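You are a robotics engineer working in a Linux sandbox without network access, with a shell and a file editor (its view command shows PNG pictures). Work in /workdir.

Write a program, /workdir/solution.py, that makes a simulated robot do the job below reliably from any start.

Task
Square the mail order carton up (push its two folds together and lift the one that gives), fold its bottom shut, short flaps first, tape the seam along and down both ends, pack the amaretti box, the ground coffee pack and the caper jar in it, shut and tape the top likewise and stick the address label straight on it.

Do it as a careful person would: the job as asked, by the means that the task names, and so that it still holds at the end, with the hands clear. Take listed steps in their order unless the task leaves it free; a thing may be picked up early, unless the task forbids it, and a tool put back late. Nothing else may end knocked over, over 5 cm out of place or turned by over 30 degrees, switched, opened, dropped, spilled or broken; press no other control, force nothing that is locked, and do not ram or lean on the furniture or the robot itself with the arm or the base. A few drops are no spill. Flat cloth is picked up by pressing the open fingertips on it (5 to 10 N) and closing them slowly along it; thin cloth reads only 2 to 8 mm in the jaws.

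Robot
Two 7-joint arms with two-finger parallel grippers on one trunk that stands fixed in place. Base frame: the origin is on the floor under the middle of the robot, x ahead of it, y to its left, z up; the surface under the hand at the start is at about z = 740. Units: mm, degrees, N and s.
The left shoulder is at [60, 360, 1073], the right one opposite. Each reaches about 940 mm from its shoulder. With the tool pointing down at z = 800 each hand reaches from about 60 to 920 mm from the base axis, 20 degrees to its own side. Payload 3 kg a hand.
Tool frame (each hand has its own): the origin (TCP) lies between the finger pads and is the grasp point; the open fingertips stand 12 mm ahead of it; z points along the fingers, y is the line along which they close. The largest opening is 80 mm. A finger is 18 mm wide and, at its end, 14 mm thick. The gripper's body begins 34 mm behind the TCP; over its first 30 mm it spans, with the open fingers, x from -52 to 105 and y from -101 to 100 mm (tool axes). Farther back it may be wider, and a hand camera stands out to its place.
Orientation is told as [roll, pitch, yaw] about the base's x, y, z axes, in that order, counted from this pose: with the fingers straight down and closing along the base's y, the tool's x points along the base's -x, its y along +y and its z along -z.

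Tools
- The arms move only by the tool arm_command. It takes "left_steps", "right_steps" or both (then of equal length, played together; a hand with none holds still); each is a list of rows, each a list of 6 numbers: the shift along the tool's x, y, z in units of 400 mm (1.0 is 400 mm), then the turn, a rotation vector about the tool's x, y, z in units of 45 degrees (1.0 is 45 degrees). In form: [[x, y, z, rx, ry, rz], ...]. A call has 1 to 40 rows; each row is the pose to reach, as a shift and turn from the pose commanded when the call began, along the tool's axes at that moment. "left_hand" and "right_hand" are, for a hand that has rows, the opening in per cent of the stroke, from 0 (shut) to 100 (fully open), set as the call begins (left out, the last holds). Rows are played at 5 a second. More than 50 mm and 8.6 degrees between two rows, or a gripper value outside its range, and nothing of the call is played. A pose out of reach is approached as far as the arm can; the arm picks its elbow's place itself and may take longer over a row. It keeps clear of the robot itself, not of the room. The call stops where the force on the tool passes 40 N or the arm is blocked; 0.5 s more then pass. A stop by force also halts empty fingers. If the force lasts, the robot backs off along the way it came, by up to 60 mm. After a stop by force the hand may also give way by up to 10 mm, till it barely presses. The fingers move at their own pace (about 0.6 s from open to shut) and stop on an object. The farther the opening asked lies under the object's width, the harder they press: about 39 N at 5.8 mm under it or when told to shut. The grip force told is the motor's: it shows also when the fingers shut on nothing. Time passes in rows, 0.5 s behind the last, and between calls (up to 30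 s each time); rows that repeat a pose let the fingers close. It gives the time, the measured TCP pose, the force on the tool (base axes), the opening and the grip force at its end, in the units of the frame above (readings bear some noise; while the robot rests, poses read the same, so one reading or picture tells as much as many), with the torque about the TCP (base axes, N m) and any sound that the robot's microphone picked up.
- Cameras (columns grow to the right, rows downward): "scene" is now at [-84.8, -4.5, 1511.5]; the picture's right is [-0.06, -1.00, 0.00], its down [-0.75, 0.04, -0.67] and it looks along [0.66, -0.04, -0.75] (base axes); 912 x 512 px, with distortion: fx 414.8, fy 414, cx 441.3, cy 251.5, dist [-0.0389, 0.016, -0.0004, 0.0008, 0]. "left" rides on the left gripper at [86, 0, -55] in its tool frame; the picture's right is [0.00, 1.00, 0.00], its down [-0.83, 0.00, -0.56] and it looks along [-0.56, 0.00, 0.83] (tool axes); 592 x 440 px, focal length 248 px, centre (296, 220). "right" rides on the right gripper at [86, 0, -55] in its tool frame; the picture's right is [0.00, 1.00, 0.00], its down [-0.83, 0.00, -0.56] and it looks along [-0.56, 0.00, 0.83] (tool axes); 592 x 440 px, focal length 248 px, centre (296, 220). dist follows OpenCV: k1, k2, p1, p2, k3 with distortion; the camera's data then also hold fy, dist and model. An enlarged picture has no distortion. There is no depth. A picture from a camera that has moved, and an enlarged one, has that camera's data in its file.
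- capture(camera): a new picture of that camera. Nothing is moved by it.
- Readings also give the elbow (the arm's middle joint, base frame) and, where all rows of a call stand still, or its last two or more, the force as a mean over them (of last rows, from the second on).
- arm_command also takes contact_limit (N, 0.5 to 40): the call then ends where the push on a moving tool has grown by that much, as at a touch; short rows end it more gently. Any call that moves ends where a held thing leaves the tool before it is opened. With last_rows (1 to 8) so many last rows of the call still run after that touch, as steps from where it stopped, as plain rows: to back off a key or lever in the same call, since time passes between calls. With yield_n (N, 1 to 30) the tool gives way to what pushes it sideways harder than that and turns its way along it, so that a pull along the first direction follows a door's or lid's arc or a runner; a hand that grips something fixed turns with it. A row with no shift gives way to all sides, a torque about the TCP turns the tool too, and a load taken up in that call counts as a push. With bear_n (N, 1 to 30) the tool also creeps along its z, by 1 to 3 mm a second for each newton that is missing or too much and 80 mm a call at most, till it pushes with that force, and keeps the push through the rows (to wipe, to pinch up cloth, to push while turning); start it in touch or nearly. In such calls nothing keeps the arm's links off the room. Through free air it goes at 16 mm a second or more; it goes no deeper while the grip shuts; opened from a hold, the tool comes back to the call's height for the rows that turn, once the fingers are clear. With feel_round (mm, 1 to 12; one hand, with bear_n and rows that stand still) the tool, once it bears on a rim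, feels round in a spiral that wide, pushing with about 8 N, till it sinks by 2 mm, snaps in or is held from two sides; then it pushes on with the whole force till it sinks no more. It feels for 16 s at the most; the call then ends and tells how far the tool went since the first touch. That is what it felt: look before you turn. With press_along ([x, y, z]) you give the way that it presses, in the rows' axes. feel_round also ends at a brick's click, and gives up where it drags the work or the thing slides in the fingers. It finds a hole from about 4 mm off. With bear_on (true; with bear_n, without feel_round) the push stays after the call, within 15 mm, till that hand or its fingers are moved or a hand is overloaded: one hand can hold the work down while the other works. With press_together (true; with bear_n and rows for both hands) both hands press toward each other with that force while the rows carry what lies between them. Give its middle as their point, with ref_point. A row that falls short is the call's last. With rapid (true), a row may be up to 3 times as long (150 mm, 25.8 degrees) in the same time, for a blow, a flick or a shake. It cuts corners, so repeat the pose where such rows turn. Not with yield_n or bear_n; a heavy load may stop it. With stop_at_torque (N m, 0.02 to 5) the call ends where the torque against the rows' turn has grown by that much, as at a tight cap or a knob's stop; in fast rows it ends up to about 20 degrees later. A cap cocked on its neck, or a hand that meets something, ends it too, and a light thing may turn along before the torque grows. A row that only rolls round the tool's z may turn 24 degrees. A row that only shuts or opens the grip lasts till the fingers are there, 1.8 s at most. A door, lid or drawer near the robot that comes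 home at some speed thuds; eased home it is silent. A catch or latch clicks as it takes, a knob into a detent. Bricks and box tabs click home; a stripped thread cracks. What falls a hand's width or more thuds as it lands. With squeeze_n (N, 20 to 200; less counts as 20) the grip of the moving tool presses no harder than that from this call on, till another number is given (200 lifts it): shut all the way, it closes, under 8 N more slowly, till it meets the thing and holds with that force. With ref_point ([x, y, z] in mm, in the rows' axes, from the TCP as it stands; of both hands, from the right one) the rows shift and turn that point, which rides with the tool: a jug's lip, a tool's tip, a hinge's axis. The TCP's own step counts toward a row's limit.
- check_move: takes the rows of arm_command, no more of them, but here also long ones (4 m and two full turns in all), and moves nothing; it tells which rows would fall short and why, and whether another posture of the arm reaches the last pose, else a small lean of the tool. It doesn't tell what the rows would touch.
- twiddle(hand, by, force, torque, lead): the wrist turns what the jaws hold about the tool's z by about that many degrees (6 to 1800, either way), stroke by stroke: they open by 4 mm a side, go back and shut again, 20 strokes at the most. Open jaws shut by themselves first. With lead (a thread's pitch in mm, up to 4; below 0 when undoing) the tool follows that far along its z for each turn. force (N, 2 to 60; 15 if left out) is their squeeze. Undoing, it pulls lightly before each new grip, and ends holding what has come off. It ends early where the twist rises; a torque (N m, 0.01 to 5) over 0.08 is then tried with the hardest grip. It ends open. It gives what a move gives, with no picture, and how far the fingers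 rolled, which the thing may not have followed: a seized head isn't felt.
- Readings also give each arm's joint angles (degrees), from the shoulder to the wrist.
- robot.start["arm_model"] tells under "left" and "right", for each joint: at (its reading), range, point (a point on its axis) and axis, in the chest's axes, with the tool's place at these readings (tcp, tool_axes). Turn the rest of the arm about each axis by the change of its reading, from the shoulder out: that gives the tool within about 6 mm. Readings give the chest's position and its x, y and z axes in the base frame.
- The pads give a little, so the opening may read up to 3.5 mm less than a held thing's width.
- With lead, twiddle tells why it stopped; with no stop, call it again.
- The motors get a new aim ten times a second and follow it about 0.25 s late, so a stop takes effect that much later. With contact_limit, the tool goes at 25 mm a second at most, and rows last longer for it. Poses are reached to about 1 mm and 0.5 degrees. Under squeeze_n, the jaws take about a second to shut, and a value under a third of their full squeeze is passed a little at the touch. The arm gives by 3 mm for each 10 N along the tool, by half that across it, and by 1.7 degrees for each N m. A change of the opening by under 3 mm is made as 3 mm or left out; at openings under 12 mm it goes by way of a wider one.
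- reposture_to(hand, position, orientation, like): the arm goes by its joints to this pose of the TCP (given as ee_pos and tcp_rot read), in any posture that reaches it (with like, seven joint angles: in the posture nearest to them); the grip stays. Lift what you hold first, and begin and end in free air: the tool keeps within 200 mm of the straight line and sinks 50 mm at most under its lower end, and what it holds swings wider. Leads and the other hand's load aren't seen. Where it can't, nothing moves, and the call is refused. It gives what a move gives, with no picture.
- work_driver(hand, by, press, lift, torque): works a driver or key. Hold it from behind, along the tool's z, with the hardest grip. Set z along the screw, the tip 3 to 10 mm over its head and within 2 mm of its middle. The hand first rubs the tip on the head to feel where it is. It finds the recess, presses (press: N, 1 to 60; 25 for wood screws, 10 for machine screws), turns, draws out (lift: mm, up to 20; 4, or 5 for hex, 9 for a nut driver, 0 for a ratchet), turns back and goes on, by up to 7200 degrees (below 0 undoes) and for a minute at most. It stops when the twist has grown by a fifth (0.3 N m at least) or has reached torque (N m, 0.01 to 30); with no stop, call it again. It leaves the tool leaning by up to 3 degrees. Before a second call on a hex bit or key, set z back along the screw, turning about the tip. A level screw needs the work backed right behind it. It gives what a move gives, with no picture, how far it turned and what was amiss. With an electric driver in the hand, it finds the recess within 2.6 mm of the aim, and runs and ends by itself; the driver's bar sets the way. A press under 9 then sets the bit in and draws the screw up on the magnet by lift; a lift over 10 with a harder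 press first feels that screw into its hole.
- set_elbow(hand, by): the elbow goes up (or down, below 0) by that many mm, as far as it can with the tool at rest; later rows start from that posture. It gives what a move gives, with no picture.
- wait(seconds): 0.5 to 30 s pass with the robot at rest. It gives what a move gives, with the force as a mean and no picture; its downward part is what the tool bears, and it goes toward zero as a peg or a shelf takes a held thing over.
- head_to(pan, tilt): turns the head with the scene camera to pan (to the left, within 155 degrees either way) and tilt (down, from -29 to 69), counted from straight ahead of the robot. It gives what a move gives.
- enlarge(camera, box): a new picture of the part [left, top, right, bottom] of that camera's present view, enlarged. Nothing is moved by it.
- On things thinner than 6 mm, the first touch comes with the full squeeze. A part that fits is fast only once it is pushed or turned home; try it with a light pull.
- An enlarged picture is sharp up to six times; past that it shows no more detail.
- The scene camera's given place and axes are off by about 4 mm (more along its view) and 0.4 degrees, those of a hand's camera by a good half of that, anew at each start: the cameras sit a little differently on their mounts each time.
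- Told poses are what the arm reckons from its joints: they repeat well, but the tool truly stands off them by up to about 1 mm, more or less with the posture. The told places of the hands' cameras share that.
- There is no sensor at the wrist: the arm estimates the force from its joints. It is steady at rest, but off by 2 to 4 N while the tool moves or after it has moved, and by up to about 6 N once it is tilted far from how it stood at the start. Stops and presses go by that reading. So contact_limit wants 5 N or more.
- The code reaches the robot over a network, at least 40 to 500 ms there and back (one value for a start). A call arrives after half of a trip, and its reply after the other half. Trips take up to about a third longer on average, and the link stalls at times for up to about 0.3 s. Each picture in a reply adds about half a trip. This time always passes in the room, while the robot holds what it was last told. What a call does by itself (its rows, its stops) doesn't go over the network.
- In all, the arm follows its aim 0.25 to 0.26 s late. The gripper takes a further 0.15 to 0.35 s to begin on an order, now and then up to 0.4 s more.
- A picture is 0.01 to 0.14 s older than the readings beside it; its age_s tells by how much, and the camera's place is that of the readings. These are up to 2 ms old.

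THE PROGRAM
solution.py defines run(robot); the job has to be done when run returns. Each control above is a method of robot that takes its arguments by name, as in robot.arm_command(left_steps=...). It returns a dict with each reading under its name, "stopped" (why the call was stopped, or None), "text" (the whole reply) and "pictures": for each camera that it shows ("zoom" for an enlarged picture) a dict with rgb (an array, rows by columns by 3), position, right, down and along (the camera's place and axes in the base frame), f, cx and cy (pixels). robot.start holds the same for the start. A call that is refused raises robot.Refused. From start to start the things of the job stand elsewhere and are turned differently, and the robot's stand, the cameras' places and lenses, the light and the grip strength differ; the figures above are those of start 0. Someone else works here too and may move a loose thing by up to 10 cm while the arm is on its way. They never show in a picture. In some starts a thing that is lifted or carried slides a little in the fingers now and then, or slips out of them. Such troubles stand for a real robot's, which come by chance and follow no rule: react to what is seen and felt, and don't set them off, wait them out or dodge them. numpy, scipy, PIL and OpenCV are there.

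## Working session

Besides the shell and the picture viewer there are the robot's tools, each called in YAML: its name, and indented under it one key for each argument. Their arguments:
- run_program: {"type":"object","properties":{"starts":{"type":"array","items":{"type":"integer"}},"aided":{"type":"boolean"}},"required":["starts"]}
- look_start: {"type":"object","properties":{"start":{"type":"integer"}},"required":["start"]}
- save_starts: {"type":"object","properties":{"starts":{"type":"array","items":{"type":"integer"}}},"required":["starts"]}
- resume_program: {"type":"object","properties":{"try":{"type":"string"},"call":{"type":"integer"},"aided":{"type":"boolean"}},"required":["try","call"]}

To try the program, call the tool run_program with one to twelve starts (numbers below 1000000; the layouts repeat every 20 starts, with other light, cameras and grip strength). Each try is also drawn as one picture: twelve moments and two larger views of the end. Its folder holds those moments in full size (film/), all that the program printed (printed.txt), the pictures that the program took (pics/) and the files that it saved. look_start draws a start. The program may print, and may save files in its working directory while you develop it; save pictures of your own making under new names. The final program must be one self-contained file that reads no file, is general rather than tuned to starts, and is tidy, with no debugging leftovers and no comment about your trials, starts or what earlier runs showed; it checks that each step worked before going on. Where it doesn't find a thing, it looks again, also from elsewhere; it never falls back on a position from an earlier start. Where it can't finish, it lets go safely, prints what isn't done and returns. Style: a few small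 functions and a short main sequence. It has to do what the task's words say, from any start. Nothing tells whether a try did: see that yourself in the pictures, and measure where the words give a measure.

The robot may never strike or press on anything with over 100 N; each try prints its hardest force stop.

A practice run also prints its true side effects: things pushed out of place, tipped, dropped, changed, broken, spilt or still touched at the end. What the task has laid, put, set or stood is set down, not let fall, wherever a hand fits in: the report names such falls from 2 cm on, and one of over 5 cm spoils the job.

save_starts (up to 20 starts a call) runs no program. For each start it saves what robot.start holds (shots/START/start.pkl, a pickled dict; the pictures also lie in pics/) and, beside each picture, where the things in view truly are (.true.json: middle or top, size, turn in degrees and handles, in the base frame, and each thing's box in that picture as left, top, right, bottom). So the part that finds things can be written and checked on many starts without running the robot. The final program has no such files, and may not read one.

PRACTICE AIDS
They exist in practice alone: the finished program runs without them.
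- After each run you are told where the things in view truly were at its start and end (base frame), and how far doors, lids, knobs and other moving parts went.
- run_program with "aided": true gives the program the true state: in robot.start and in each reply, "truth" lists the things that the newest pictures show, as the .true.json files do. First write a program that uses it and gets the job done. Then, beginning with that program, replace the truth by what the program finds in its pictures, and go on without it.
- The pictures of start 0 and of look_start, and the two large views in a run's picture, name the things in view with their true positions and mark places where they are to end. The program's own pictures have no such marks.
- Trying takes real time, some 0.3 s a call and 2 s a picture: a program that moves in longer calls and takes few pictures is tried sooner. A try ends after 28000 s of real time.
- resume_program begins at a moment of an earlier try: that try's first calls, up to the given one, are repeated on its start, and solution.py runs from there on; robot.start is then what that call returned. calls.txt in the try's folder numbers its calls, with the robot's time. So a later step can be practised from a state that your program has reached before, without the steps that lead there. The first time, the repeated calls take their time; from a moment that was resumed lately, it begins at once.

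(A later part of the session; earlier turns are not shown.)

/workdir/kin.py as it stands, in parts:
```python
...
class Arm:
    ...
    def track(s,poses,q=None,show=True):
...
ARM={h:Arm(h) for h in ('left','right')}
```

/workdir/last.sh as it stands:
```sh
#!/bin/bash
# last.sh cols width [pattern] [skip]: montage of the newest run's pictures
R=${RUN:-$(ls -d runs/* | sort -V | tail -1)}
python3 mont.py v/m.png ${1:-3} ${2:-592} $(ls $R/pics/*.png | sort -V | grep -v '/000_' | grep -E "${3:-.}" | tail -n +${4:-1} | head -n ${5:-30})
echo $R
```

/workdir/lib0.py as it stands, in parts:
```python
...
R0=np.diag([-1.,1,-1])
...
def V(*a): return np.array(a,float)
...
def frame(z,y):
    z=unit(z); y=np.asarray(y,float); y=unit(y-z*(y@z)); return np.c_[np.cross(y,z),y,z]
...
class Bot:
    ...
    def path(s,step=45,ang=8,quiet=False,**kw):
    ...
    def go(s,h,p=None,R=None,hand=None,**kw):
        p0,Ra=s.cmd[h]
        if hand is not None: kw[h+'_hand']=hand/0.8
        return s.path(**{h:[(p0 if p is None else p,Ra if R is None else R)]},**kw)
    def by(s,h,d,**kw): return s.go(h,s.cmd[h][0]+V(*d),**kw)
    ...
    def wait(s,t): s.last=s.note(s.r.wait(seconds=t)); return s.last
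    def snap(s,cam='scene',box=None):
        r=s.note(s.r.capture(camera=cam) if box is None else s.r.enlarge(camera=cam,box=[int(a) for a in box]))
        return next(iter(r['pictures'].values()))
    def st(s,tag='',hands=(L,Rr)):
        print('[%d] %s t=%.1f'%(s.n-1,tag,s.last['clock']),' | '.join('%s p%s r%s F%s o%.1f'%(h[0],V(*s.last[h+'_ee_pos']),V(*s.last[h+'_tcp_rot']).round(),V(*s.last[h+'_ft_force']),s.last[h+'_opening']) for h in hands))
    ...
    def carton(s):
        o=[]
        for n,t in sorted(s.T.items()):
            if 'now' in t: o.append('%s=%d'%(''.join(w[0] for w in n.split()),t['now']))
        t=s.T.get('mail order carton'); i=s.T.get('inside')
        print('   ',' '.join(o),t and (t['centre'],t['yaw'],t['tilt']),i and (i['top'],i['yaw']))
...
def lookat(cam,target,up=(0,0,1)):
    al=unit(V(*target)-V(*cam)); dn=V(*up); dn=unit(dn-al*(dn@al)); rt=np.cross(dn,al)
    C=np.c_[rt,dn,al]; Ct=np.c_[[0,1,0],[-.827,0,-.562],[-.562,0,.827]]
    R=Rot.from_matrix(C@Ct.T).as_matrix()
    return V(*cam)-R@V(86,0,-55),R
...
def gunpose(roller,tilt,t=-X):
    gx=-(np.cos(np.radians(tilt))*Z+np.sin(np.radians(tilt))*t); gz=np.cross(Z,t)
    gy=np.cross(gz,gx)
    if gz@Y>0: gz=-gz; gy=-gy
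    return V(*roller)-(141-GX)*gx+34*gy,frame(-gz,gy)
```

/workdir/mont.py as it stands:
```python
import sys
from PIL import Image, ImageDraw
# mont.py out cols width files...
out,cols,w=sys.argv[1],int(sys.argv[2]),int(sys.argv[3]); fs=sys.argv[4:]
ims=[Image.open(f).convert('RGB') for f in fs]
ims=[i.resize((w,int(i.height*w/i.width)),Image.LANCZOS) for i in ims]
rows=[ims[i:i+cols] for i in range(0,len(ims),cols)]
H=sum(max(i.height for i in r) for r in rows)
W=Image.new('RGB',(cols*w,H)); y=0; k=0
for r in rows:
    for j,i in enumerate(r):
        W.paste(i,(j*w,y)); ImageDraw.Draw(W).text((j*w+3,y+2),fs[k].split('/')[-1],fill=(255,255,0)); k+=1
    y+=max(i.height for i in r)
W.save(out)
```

View /workdir/v/m.png

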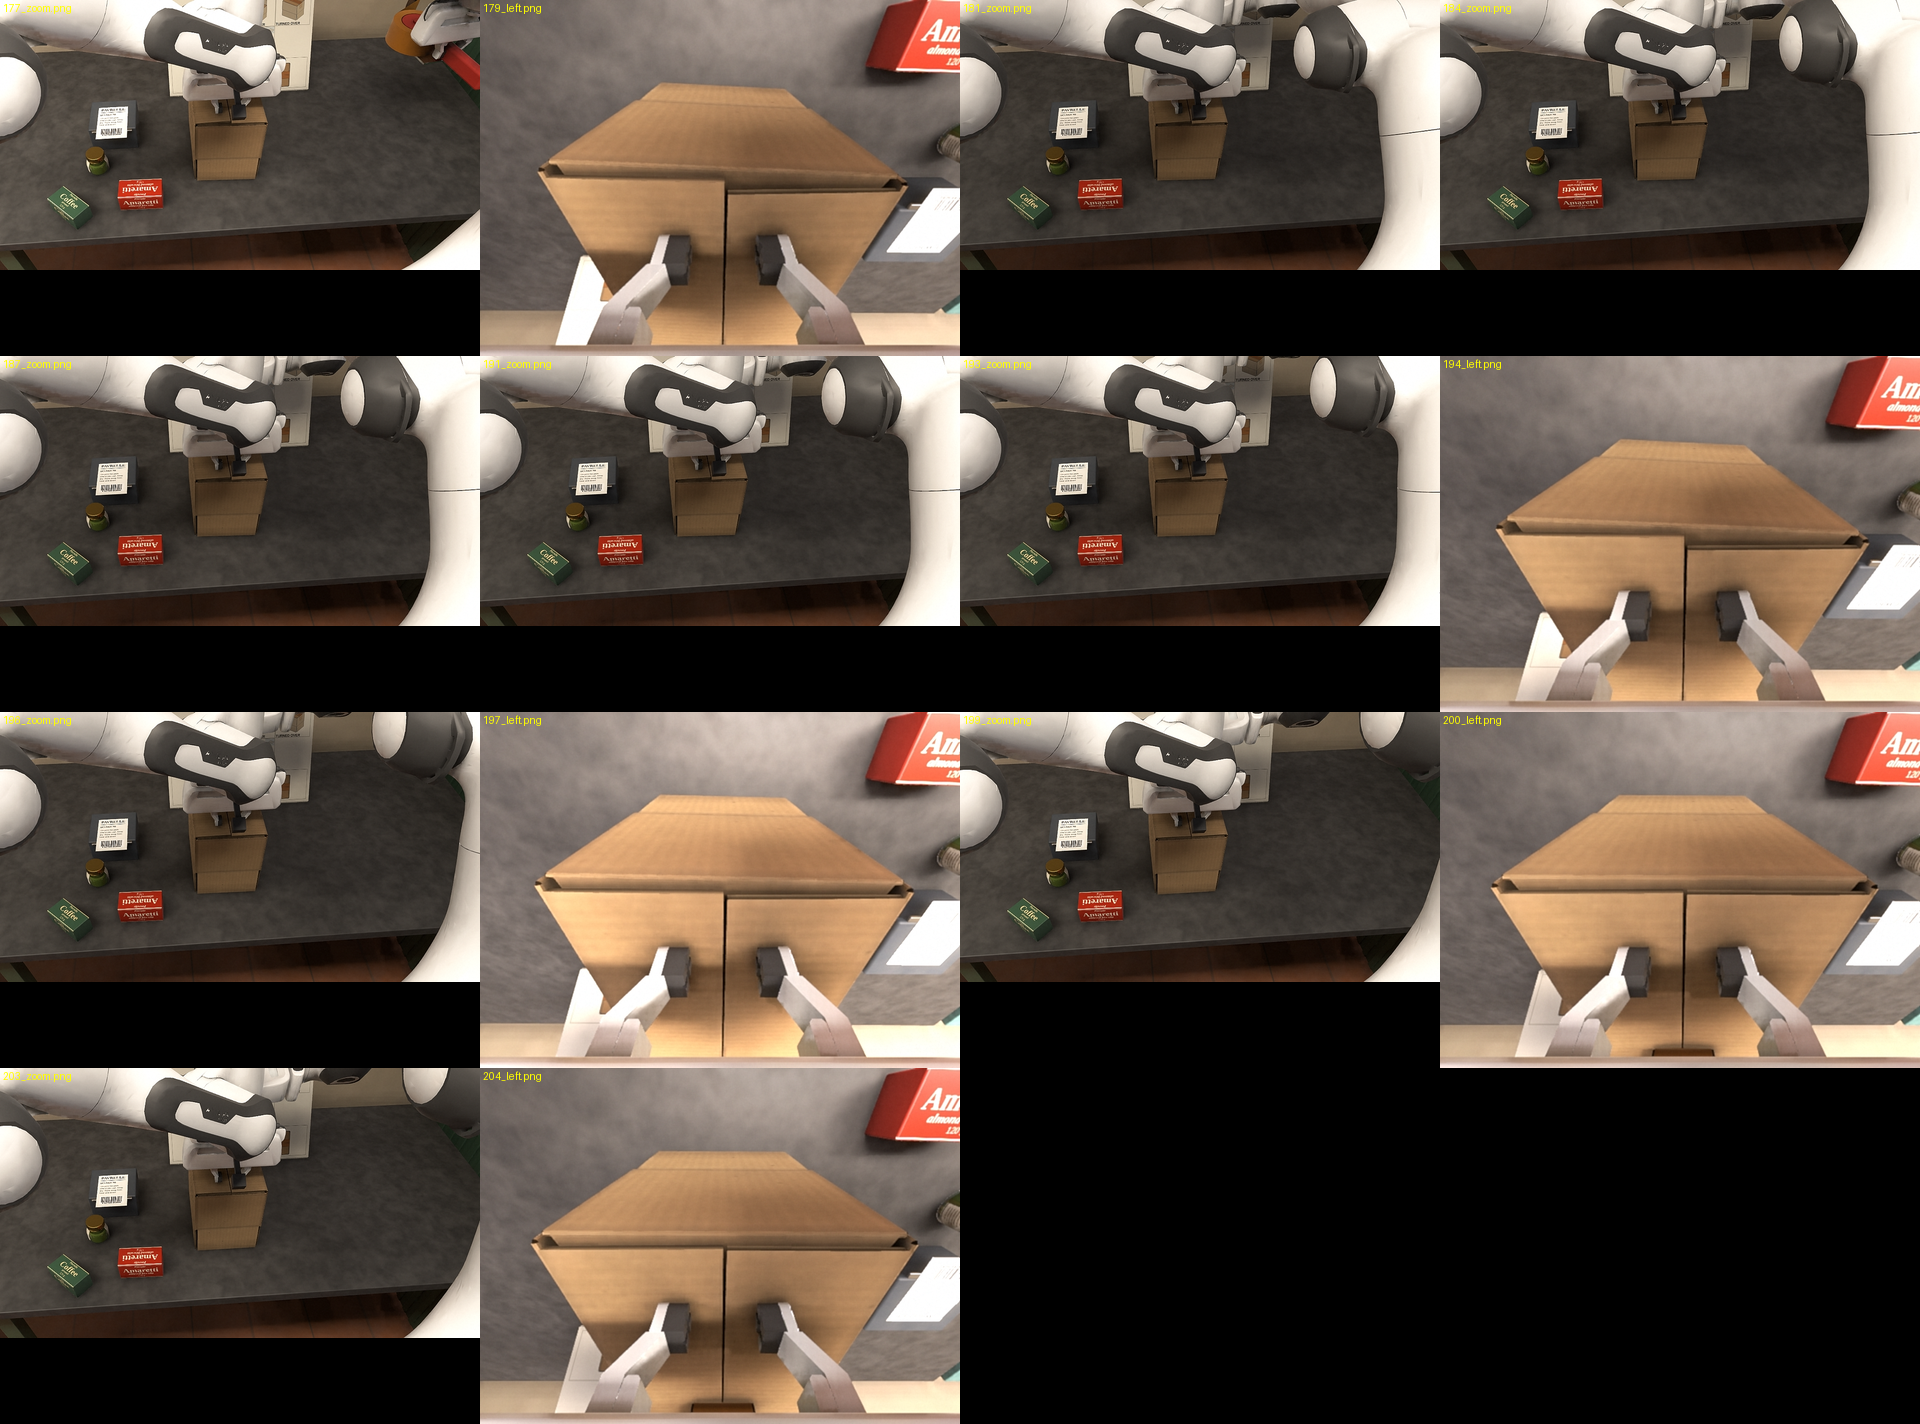

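View /workdir/runs/023_start9/film.png

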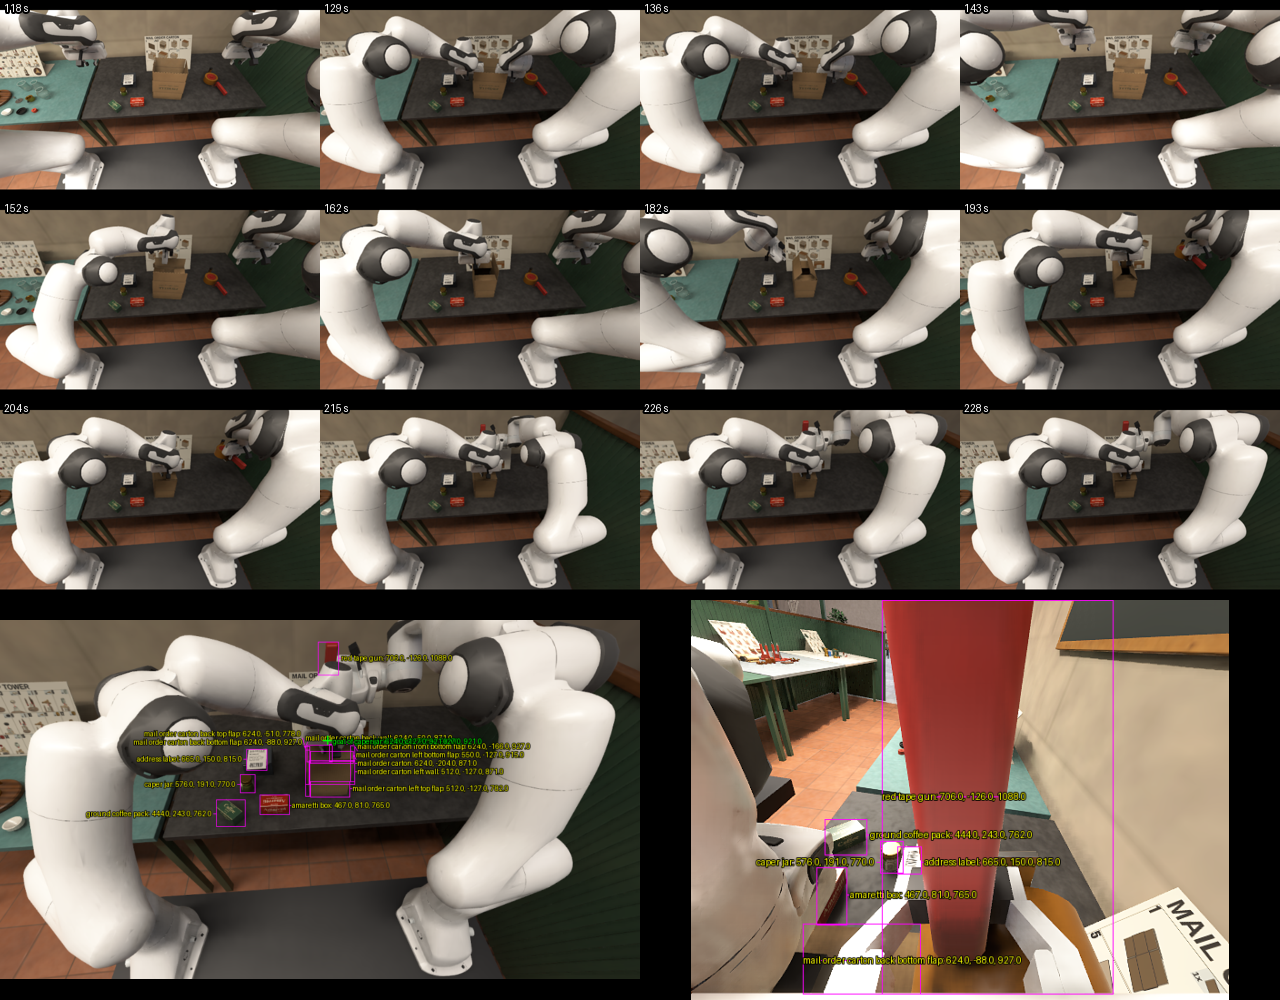

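```bash
cd /workdir && ls runs/023_start9/film; tail -3 runs/023_start9/calls.txt
```

```text
00_118s.png
01_129s.png
02_136s.png
03_143s.png
04_152s.png
05_162s.png
06_182s.png
07_193s.png
08_204s.png
09_215s.png
10_226s.png
11_228s.png
164 227.3 s arm_command
165 227.4 s enlarge
166 227.6 s capture
```

```bash
cd /workdir && cat > t1.py <<'E'
from lib0 import *
from kin import *
for up in [(0,0,1),(0,0,-1)]:
  p,R=lookat((790,60,1030),(690,-127,920),up); print(p,Rot.from_matrix(R@R0.T).as_euler('xyz',degrees=True))
  ARM['left'].track([(V(555,-127,941),R0),(V(555,50,1050),R0),(p,R)])
E
python3 t1.py
```

```text
[ 742.   -29.8 1022.5] [   0.   -28.4 -118.1]
  p [ 555. -127.  941.] q [36. 33. 11. 91. -7. 57. 49.] err 0 margin 64 elbow [ 248.  206. 1292.] wrist [ 497.  -61. 1148.]
  p [ 555.   50. 1050.] q [ 24.   7.   8. 112.  -1.  60.  33.] err 0 margin 62 elbow [ 166.  300. 1376.] wrist [ 481.   98. 1257.]
  p [ 742.  -30. 1022.] q [ 13.  58.  25.  41.   8.  84. -93.] err 0 margin 35 elbow [ 353.  258. 1174.] wrist [ 709.   95. 1206.]
[759.5   2.9 951.1] [-180.    83.2 -118.1]
  p [ 555. -127.  941.] q [36. 33. 11. 91. -7. 57. 49.] err 0 margin 64 elbow [ 248.  206. 1292.] wrist [ 497.  -61. 1148.]
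  p [ 555.   50. 1050.] q [ 24.   7.   8. 112.  -1.  60.  33.] err 0 margin 62 elbow [ 166.  300. 1376.] wrist [ 481.   98. 1257.]
  p [759.   3. 951.] q [  4.  98.  85.  11.   7. 102.  81.] err 40 margin 1 elbow [ 365.  255. 1021.] wrist [753. 233. 967.]
```

```bash
cd /workdir && cat lib0.py - > solution.py <<'E'
def run(robot):
    b=Bot(robot)
    def look(tag='',box=None):
        b.st(tag,[Rr]); print('   T',b.last['right_ft_torque']); b.snap(L,box); b.carton()
    c=V(625,-127,929.3)
    b.cmd[Rr]=gunpose(c+(55,0,10),10)
    b.by(L,(0,0,30),step=5); b.by(L,(0,170,60),hand=80,step=25)
    b.go(L,*lookat((780,130,1010),(690,-127,920))); look('aside'); look('z',(196,140,396,290))
    b.go(Rr,*gunpose(c+(0,0,10),10),step=5); look('top',(146,110,446,330))
    b.go(Rr,*gunpose(c+(-80,0,10),15),step=5); look('top',(146,110,446,330))
    b.snap('scene',(390,130,540,290))
E
```

```text
(no output)
```

resume_program:
  try: "023_start9"
  call: 166
  aided: true

```text
start 9: the program ran to its end; ended at 244 s after 10 calls; force stops 0; side effects: parcel gun is still touched; picture: runs/024_start9/film.png
truly, at the start (base frame, mm): mail order carton middle [560.0, -135.0, 742.0], turned -90.0 degrees; amaretti box middle [468.0, 77.0, 765.0], turned 88.0 degrees; mail order carton inside top [510.0, -135.0, 818.0], turned -90.0 degrees; ground coffee pack middle [444.0, 243.0, 762.0], turned -133.0 degrees; caper jar middle [576.0, 191.0, 770.0], turned 104.0 degrees; address label middle [665.0, 150.0, 815.0], turned -90.0 degrees; label feeder middle [691.0, 150.0, 777.0], turned -90.0 degrees; mail order carton back bottom flap middle [466.0, -285.0, 751.0], turned to 0.0 degrees (shut 90.0, open 0.0); mail order carton back wall middle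 [560.0, -285.0, 751.0], turned to 178.0 degrees (shut 90.0, open 0.0); mail order carton front bottom flap middle [466.0, -135.0, 742.0], turned to 0.0 degrees (shut 90.0, open 0.0); mail order carton left bottom flap middle [470.0, -100.0, 748.0], turned to 0.0 degrees (shut 90.0, open 0.0); mail order carton left wall middle [560.0, -100.0, 748.0], turned to 2.0 degrees (shut 90.0, open 0.0); mail order carton back top flap middle [654.0, -285.0, 751.0], turned to 0.0 degrees (shut 90.0, open 0.0); mail order carton front top flap middle [654.0, -135.0, 742.0], turned to 0.0 degrees (shut 90.0, open 0.0); mail order carton left top flap middle [650.0, -100.0, 748.0], turned to 0.0 degrees (shut 90.0, open 0.0)
truly, at the end (base frame, mm): mail order carton middle [624.0, -204.0, 871.0], turned 0.0 degrees; amaretti box middle [467.0, 81.0, 765.0], turned 89.0 degrees; mail order carton inside top [624.0, -127.0, 921.0], turned 0.0 degrees; ground coffee pack middle [444.0, 243.0, 762.0], turned -133.0 degrees; caper jar middle [576.0, 191.0, 770.0], turned 104.0 degrees; address label middle [665.0, 150.0, 815.0], turned -90.0 degrees; red tape gun middle [559.0, -126.0, 1090.0], turned 0.0 degrees; mail order carton right bottom flap middle [698.0, -127.0, 918.0], turned to 98.6 degrees (shut 90.0, open 0.0); mail order carton back bottom flap middle [624.0, -88.0, 927.0], turned to 90.6 degrees (shut 90.0, open 0.0); mail order carton back wall middle [624.0, -50.0, 871.0], turned to 90.3 degrees (shut 90.0, open 0.0); mail order carton left bottom flap middle [550.0, -127.0, 915.0], turned to 102.3 degrees (shut 90.0, open 0.0); mail order carton right wall middle [736.0, -127.0, 871.0], turned to 89.7 degrees (shut 90.0, open 0.0); mail order carton front bottom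 flap middle [624.0, -166.0, 927.0], turned to 90.6 degrees (shut 90.0, open 0.0); mail order carton left wall middle [512.0, -127.0, 871.0], turned to 89.7 degrees (shut 90.0, open 0.0); label feeder middle [691.0, 150.0, 777.0], turned -90.0 degrees; mail order carton back top flap middle [624.0, -50.0, 778.0], turned to 0.5 degrees (shut 90.0, open 0.0)
truly, parts that move: mail order carton back bottom flap turns from 90 (shut) to 0 (open) degrees: 0 at the start, 0 to 90.6 on the way, 90.6 at the end; mail order carton back wall turns from 90 (shut) to 0 (open) degrees: 178 at the start, 90.3 to 178 on the way, 90.3 at the end; mail order carton front bottom flap turns from 90 (shut) to 0 (open) degrees: 0 at the start, 0 to 90.6 on the way, 90.6 at the end; mail order carton left bottom flap turns from 90 (shut) to 0 (open) degrees: 0 at the start, 0 to 102.4 on the way, 102.3 at the end; mail order carton left wall turns from 90 (shut) to 0 (open) degrees: 2 at the start, 2 to 89.7 on the way, 89.7 at the end; mail order carton back top flap turns from 90 (shut) to 0 (open) degrees: 0 at the start, 0 to 0.5 on the way, 0.5 at the end; mail order carton front top flap turns from 90 (shut) to 0 (open) degrees: 0 at the start, 0 to 1.2 on the way, 0.9 at the end; mail order carton left top flap turns from 90 (shut) to 0 (open) degrees: 0 at the start, -1.3 to 0 on the way, -1.3 at the end
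[3] aside t=235.7 r p[ 682.  -125.4 1125.3] r[90. 80.  0.] F[-1.8  0.4  4.4] o21.9
   T [-0.17, 0.2, -0.37]
    bbf=90 btf=0 bw=90 fbf=90 ftf=0 lbf=102 ltf=-1 lw=89 rbf=98 rtf=1 rw=89 ([624.0, -204.0, 871.0], 0.0, 90) ([624.0, -127.0, 921.0], 0.0)
[4] z t=235.7 r p[ 682.  -125.4 1125.3] r[90. 80.  0.] F[-1.8  0.4  4.4] o21.9
   T [-0.17, 0.2, -0.37]
    bbf=90 btf=0 bw=90 fbf=90 ftf=0 lbf=102 ltf=-1 lw=89 rbf=98 rtf=1 rw=89 ([624.0, -204.0, 871.0], 0.0, 90) ([624.0, -127.0, 921.0], 0.0)
[6] top t=238.8 r p[ 627.3 -125.6 1125.4] r[90. 80.  0.] F[-1.9 -0.7  4.1] o21.9
   T [-0.2, 0.01, -0.48]
    bbf=90 btf=0 bw=90 fbf=90 ftf=0 lbf=102 ltf=-1 lw=89 rbf=98 rtf=1 rw=89 ([624.0, -204.0, 871.0], 0.0, 90) ([624.0, -127.0, 921.0], 0.0)
[8] top t=243.7 r p[ 531.8 -126.5 1124.6] r[90. 75.  0.] F[-0.5  1.   5.1] o21.9
   T [-0.11, -0.21, -0.35]
    bbf=90 btf=0 bw=90 fbf=90 ftf=0 lbf=102 ltf=-1 lw=89 rbf=98 rtf=1 rw=89 ([624.0, -204.0, 871.0], 0.0, 90) ([624.0, -127.0, 921.0], 0.0)
```

```bash
cd /workdir && ./last.sh 3 592
```

```text
runs/024_start9
```

View /workdir/v/m.png

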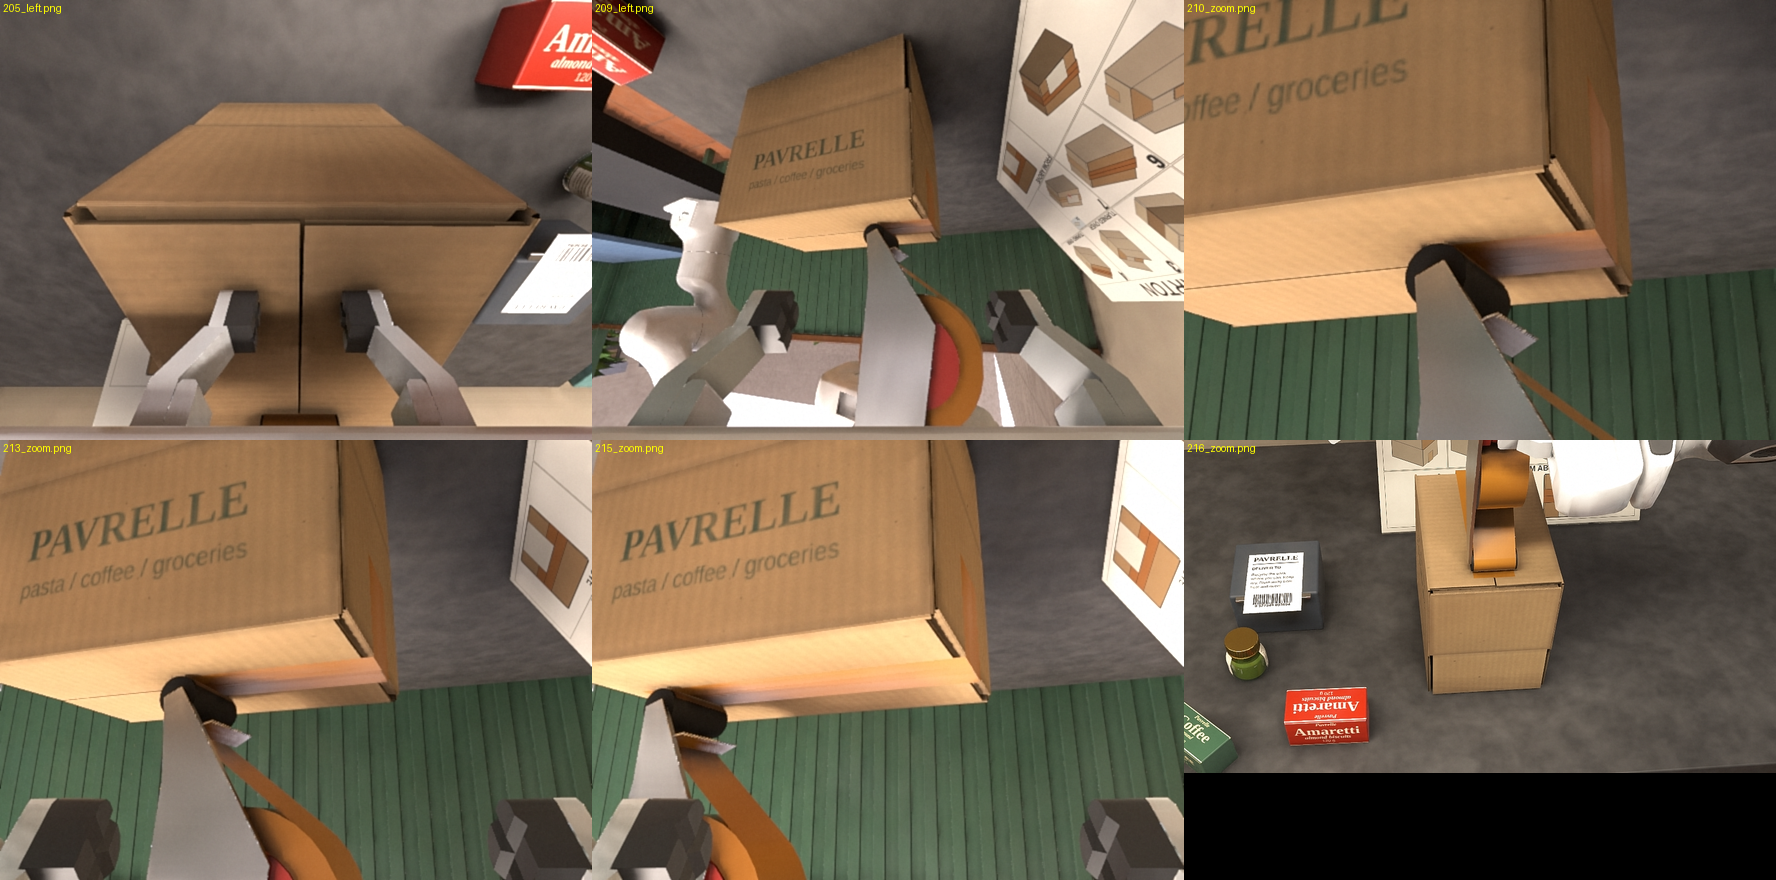

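```bash
cd /workdir
cat lib0.py - > solution.py <<'E'
def run(robot):
    b=Bot(robot)
    def look(tag='',box=(390,150,540,290)):
        b.st(tag); print('   T',b.last['right_ft_torque']); b.snap('scene',box); b.carton()
    c=V(624,-127,929.3)
    b.cmd[Rr]=gunpose(c+(-80,0,10),15)
    R=frame((0.3,-0.3,-1),Y)
    b.go(L,c+(50,45,80),R,hand=0); b.go(L,c+(50,45,20),step=10); b.go(L,c+(50,45,9),step=2); b.wait(.5); look('hold')
    b.go(Rr,*gunpose(c+(-105,0,10),50),step=5,ang=3); look('edge')
    b.path(right=[gunpose(c+(-110-10*np.sin(a),0,10*np.cos(a)),55) for a in np.radians([0,30,60,90])],step=3); look('round')
    b.go(Rr,*gunpose(c+(-120,0,-50),55),step=5); look('down')
    for t in (45,38,33,28):
        a=np.radians(t); d=max(12,25*np.cos(a)-13*np.sin(a))
        b.go(Rr,*gunpose(c+(-108-d,0,-50),t),step=4,ang=2); look('t%d'%t)
    b.by(Rr,(-30,0,0),step=4); look('off')
    b.by(Rr,(-30,-100,60),step=10); look('off')
E
```

```text
(no output)
```

resume_program:
  try: "024_start9"
  call: 176
  aided: true

```text
start 9: the program ran to its end; ended at 279 s after 23 calls; force stops 0; side effects: parcel back bottom is still touched; parcel gun is still touched; picture: runs/025_start9/film.png
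truly, at the start (base frame, mm): mail order carton middle [560.0, -135.0, 742.0], turned -90.0 degrees; amaretti box middle [468.0, 77.0, 765.0], turned 88.0 degrees; mail order carton inside top [510.0, -135.0, 818.0], turned -90.0 degrees; ground coffee pack middle [444.0, 243.0, 762.0], turned -133.0 degrees; caper jar middle [576.0, 191.0, 770.0], turned 104.0 degrees; address label middle [665.0, 150.0, 815.0], turned -90.0 degrees; label feeder middle [691.0, 150.0, 777.0], turned -90.0 degrees; mail order carton back bottom flap middle [466.0, -285.0, 751.0], turned to 0.0 degrees (shut 90.0, open 0.0); mail order carton back wall middle [560.0, -285.0, 751.0], turned to 178.0 degrees (shut 90.0, open 0.0); mail order carton front bottom flap middle [466.0, -135.0, 742.0], turned to 0.0 degrees (shut 90.0, open 0.0); mail order carton left bottom flap middle [470.0, -100.0, 748.0], turned to 0.0 degrees (shut 90.0, open 0.0); mail order carton left wall middle [560.0, -100.0, 748.0], turned to 2.0 degrees (shut 90.0, open 0.0); mail order carton back top flap middle [654.0, -285.0, 751.0], turned to 0.0 degrees (shut 90.0, open 0.0); mail order carton front top flap middle [654.0, -135.0, 742.0], turned to 0.0 degrees (shut 90.0, open 0.0); mail order carton left top flap middle [650.0, -100.0, 748.0], turned to 0.0 degrees (shut 90.0, open 0.0)
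truly, at the end (base frame, mm): mail order carton middle [629.0, -207.0, 871.0], turned 2.0 degrees; amaretti box middle [467.0, 81.0, 765.0], turned 89.0 degrees; mail order carton inside top [626.0, -131.0, 921.0], turned 2.0 degrees; ground coffee pack middle [444.0, 243.0, 762.0], turned -133.0 degrees; caper jar middle [576.0, 191.0, 770.0], turned 104.0 degrees; address label middle [665.0, 150.0, 815.0], turned -90.0 degrees; mail order carton back bottom flap middle [625.0, -92.0, 927.0], turned to 90.6 degrees (shut 90.0, open 0.0); mail order carton right bottom flap middle [701.0, -127.0, 918.0], turned to 98.6 degrees (shut 90.0, open 0.0); red tape gun middle [419.0, -242.0, 1088.0], turned -32.0 degrees; mail order carton back wall middle [624.0, -54.0, 871.0], turned to 90.3 degrees (shut 90.0, open 0.0); mail order carton front bottom flap middle [628.0, -169.0, 927.0], turned to 90.6 degrees (shut 90.0, open 0.0); mail order carton right wall middle [738.0, -126.0, 871.0], turned to 89.7 degrees (shut 90.0, open 0.0); mail order carton left bottom flap middle [552.0, -134.0, 915.0], turned to 102.3 degrees (shut 90.0, open 0.0); mail order carton back top flap middle [624.0, -54.0, 778.0], turned to 0.5 degrees (shut 90.0, open 0.0); mail order carton right top flap middle [738.0, -126.0, 782.0], turned to 1.1 degrees (shut 90.0, open 0.0); mail order carton left wall middle [515.0, -135.0, 871.0], turned to 89.7 degrees (shut 90.0, open 0.0)
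truly, parts that move: mail order carton back bottom flap turns from 90 (shut) to 0 (open) degrees: 0 at the start, 0 to 90.6 on the way, 90.6 at the end; mail order carton back wall turns from 90 (shut) to 0 (open) degrees: 178 at the start, 90.3 to 178 on the way, 90.3 at the end; mail order carton front bottom flap turns from 90 (shut) to 0 (open) degrees: 0 at the start, 0 to 90.6 on the way, 90.6 at the end; mail order carton left bottom flap turns from 90 (shut) to 0 (open) degrees: 0 at the start, 0 to 102.3 on the way, 102.3 at the end; mail order carton left wall turns from 90 (shut) to 0 (open) degrees: 2 at the start, 2 to 89.7 on the way, 89.7 at the end; mail order carton back top flap turns from 90 (shut) to 0 (open) degrees: 0 at the start, -0.7 to 0.8 on the way, 0.5 at the end; mail order carton front top flap turns from 90 (shut) to 0 (open) degrees: 0 at the start, 0 to 0 on the way, 0 at the end; mail order carton left top flap turns from 90 (shut) to 0 (open) degrees: 0 at the start, -1.3 to 0 on the way, -1.3 at the end
=90 fbf=90 lbf=102 lw=89 rbf=98 rtf=1 rw=89 ([624.0, -205.0, 871.0], 0.0, 90) ([624.0, -128.0, 921.0], 0.0)
[8] round t=261.9 l p[675.5 -82.  944.1] r[-16. -17.   0.] F[2.  1.6 9.8] o0.0 | r p[ 375.5 -126.8 1060.6] r[90. 35. -0.] F[-8.6  2.1  2.6] o21.9
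   T [-0.19, 0.11, -0.64]
    bbf=90 btf=0 bw=90 fbf=90 lbf=102 lw=89 rbf=98 rtf=1 rw=89 ([624.0, -205.0, 871.0], 0.0, 90) ([623.0, -129.0, 921.0], 0.0)
[10] down t=264.7 l p[675.8 -82.1 944.1] r[-16. -17.   0.] F[ 2.8  1.1 10. ] o0.0 | r p[ 376.1 -127.5 1009.8] r[90. 36. -0.] F[-5.9  2.3 -2.7] o21.9
   T [-0.18, 0.73, -0.57]
    bbf=90 btf=0 bw=90 fbf=90 lbf=102 lw=89 rbf=98 rtf=1 rw=89 ([626.0, -206.0, 871.0], 1.0, 90) ([625.0, -130.0, 921.0], 1.0)
[12] t45 t=267.4 l p[676.  -82.  944.1] r[-16. -17.   0.] F[2.6 0.8 9.5] o0.0 | r p[ 400.6 -127.8 1029.6] r[89. 46. -0.] F[-9.   0.3 -3.9] o21.9
   T [-0.18, 0.85, -0.86]
    bbf=90 btf=0 bw=90 fbf=90 lbf=102 lw=89 rbf=98 rtf=1 rw=89 ([628.0, -207.0, 871.0], 2.0, 90) ([626.0, -130.0, 921.0], 2.0)
[14] t38 t=269.3 l p[676.3 -81.8 944.2] r[-16. -17.   0.] F[3.  1.1 9.5] o0.0 | r p[ 419.6 -127.4 1040.4] r[90. 53. -0.] F[-10.   -0.4  -1.6] o21.9
   T [-0.4, 1.09, -0.87]
    bbf=90 btf=0 bw=90 fbf=90 lbf=102 lw=89 rbf=98 rtf=1 rw=89 ([629.0, -207.0, 871.0], 2.0, 90) ([626.0, -130.0, 921.0], 2.0)
[16] t33 t=271.0 l p[676.3 -81.8 944.1] r[-16. -17.   0.] F[3.2 1.3 9.3] o0.0 | r p[ 432.9 -127.3 1048.2] r[89. 58. -1.] F[-7.5 -0.6 -4.6] o22.2
   T [-0.26, 1.08, -0.72]
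    bbf=90 btf=0 bw=90 fbf=90 lbf=102 lw=89 rbf=98 rtf=1 rw=89 ([630.0, -207.0, 871.0], 2.0, 90) ([627.0, -130.0, 921.0], 2.0)
[18] t28 t=272.7 l p[676.4 -81.7 944.1] r[-16. -17.   0.] F[3.3 1.5 9.6] o0.0 | r p[ 445.1 -126.9 1055.1] r[89. 64. -1.] F[-13.6  -0.9   1.3] o22.2
   T [-0.45, 1.07, -1.05]
    bbf=90 btf=0 bw=90 fbf=90 lbf=102 lw=89 rbf=98 rtf=1 rw=89 ([630.0, -207.0, 871.0], 2.0, 90) ([627.0, -130.0, 921.0], 2.0)
[20] off t=275.1 l p[676.  -81.9 944. ] r[-16. -17.   0.] F[2.1 1.5 9.8] o0.0 | r p[ 417.  -126.9 1053.5] r[90. 62.  0.] F[-3.1  1.7 -3.7] o22.2
   T [-0.16, 0.18, -0.56]
    bbf=90 btf=0 bw=90 fbf=90 lbf=102 lw=89 rbf=98 rtf=1 rw=89 ([630.0, -207.0, 871.0], 2.0, 90) ([627.0, -130.0, 921.0], 2.0)
[22] off t=278.5 l p[675.7 -82.1 944. ] r[-16. -17.   0.] F[1.5 1.7 9.8] o0.0 | r p[ 386.3 -227.4 1114.3] r[90. 62.  0.] F[-2.1  1.4 -5.1] o22.2
   T [0.03, 0.3, -0.49]
    bbf=90 btf=0 bw=90 fbf=90 lbf=102 lw=89 rbf=98 rtf=1 rw=89 ([629.0, -207.0, 871.0], 2.0, 90) ([626.0, -131.0, 921.0], 2.0)
```

```bash
cd /workdir && head -15 runs/025_start9/printed.txt; ./last.sh 4 440 zoom
```

```text
[4] hold t=252.3 l p[676.6 -80.6 944.4] r[-16. -16.   1.] F[3.4 1.  9.9] o0.0 | r p[ 530.7 -128.1 1120.9] r[88. 76. -1.] F[-5.  -4.3 -3.7] o22.2
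   T [-0.28, 0.69, -0.35]
    bbf=90 btf=0 bw=90 fbf=90 lbf=102 lw=89 rbf=98 rtf=1 rw=89 ([624.0, -205.0, 871.0], 0.0, 90) ([624.0, -128.0, 921.0], 0.0)
[6] edge t=258.5 l p[675.9 -81.7 944. ] r[-16. -17.   0.] F[ 2.7  2.  10.6] o0.0 | r p[ 403.9 -126.8 1080.3] r[90. 40. -0.] F[-2.   0.3 -4.5] o21.9
   T [-0.01, 0.08, -0.42]
    bbf=90 btf=0 bw=90 fbf=90 lbf=102 lw=89 rbf=98 rtf=1 rw=89 ([624.0, -205.0, 871.0], 0.0, 90) ([624.0, -128.0, 921.0], 0.0)
[8] round t=261.9 l p[675.5 -82.  944.1] r[-16. -17.   0.] F[2.  1.6 9.8] o0.0 | r p[ 375.5 -126.8 1060.6] r[90. 35. -0.] F[-8.6  2.1  2.6] o21.9
   T [-0.19, 0.11, -0.64]
    bbf=90 btf=0 bw=90 fbf=90 lbf=102 lw=89 rbf=98 rtf=1 rw=89 ([624.0, -205.0, 871.0], 0.0, 90) ([623.0, -129.0, 921.0], 0.0)
[10] down t=264.7 l p[675.8 -82.1 944.1] r[-16. -17.   0.] F[ 2.8  1.1 10. ] o0.0 | r p[ 376.1 -127.5 1009.8] r[90. 36. -0.] F[-5.9  2.3 -2.7] o21.9
   T [-0.18, 0.73, -0.57]
    bbf=90 btf=0 bw=90 fbf=90 lbf=102 lw=89 rbf=98 rtf=1 rw=89 ([626.0, -206.0, 871.0], 1.0, 90) ([625.0, -130.0, 921.0], 1.0)
[12] t45 t=267.4 l p[676.  -82.  944.1] r[-16. -17.   0.] F[2.6 0.8 9.5] o0.0 | r p[ 400.6 -127.8 1029.6] r[89. 46. -0.] F[-9.   0.3 -3.9] o21.9
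   T [-0.18, 0.85, -0.86]
    bbf=90 btf=0 bw=90 fbf=90 lbf=102 lw=89 rbf=98 rtf=1 rw=89 ([628.0, -207.0, 871.0], 2.0, 90) ([626.0, -130.0, 921.0], 2.0)
runs/025_start9
```

View /workdir/v/m.png

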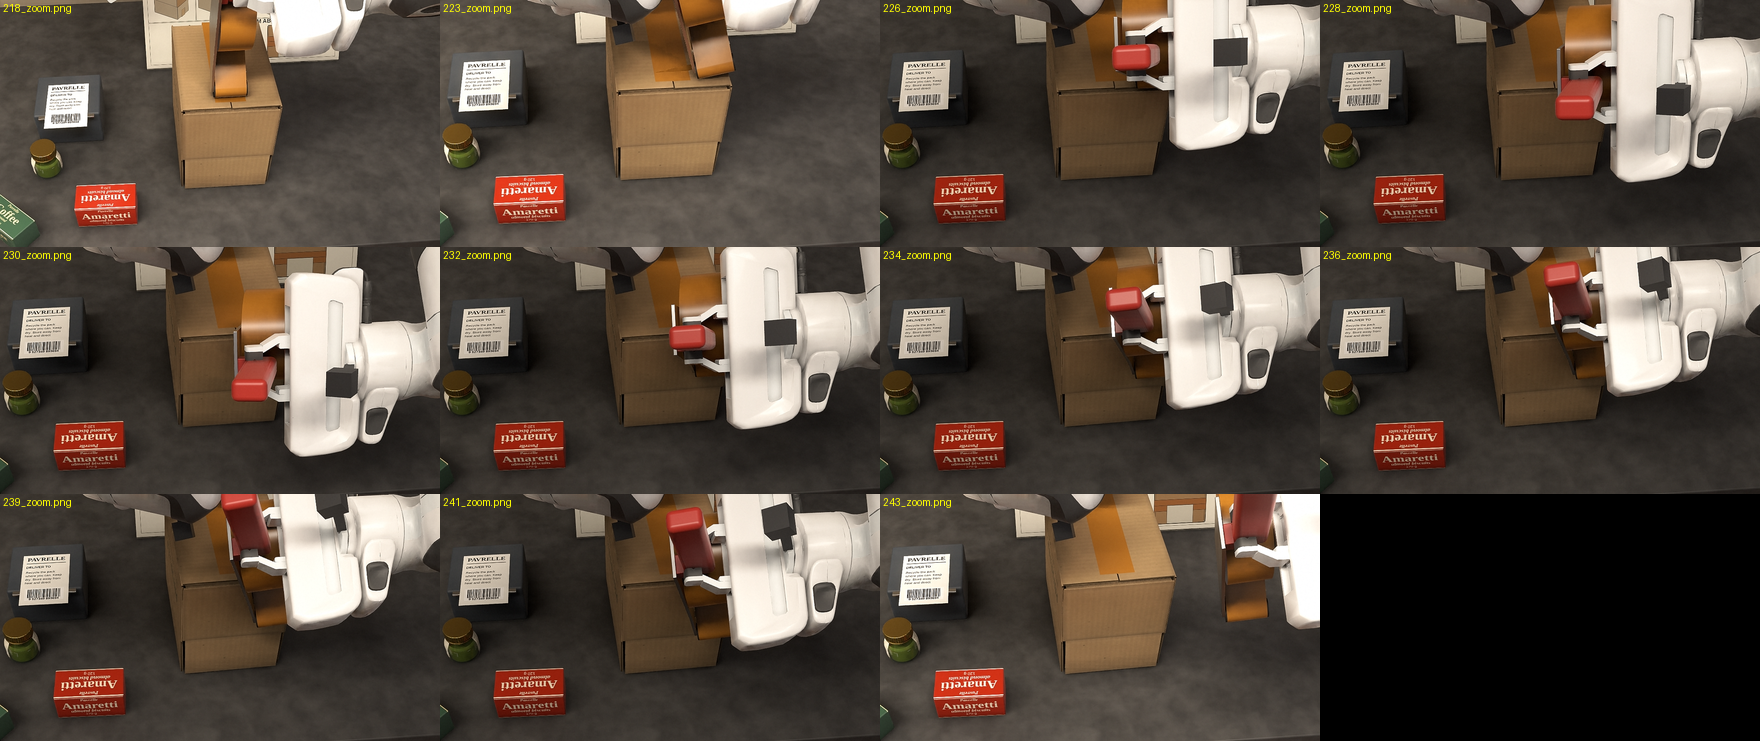

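```bash
cd /workdir && cat lib0.py - > solution.py <<'E'
def run(robot):
    b=Bot(robot)
    def look(tag='',box=(390,150,540,290)):
        b.st(tag); b.snap('scene',box); g=b.T['red tape gun']; print('   T',b.last['right_ft_torque'],g['centre'],g['yaw'],b.T['inside']['top'],b.T['inside']['yaw'])
    c=V(624,-127,929.3)
    b.cmd[Rr]=gunpose(c+(-80,0,10),15)
    R=frame((0,-0.64,-.77),X)
    b.go(L,c+(30,90,60),R,hand=80); b.go(L,c+(30,62,25),step=10); b.go(L,c+(30,62,12),step=2); b.wait(.5); look('hold')
    b.go(Rr,*gunpose(c+(-105,0,10),50),step=5,ang=3); look('edge')
    b.path(right=[gunpose(c+(-110-11*np.sin(a),0,10*np.cos(a)),55) for a in np.radians([0,30,60,90])],step=3); look('round')
    b.go(Rr,*gunpose(c+(-121,0,-50),55),step=5); look('down')
    for t in (45,38,33,28):
        a=np.radians(t); d=max(12,25*np.cos(a)-13*np.sin(a))
        b.go(Rr,*gunpose(c+(-109-d,0,-50),t),step=4,ang=2); look('t%d'%t)
    b.by(Rr,(-30,0,0),step=4); look('off')
    b.by(Rr,(-30,-100,60),step=10); look('off')
E
```

```text
(no output)
```

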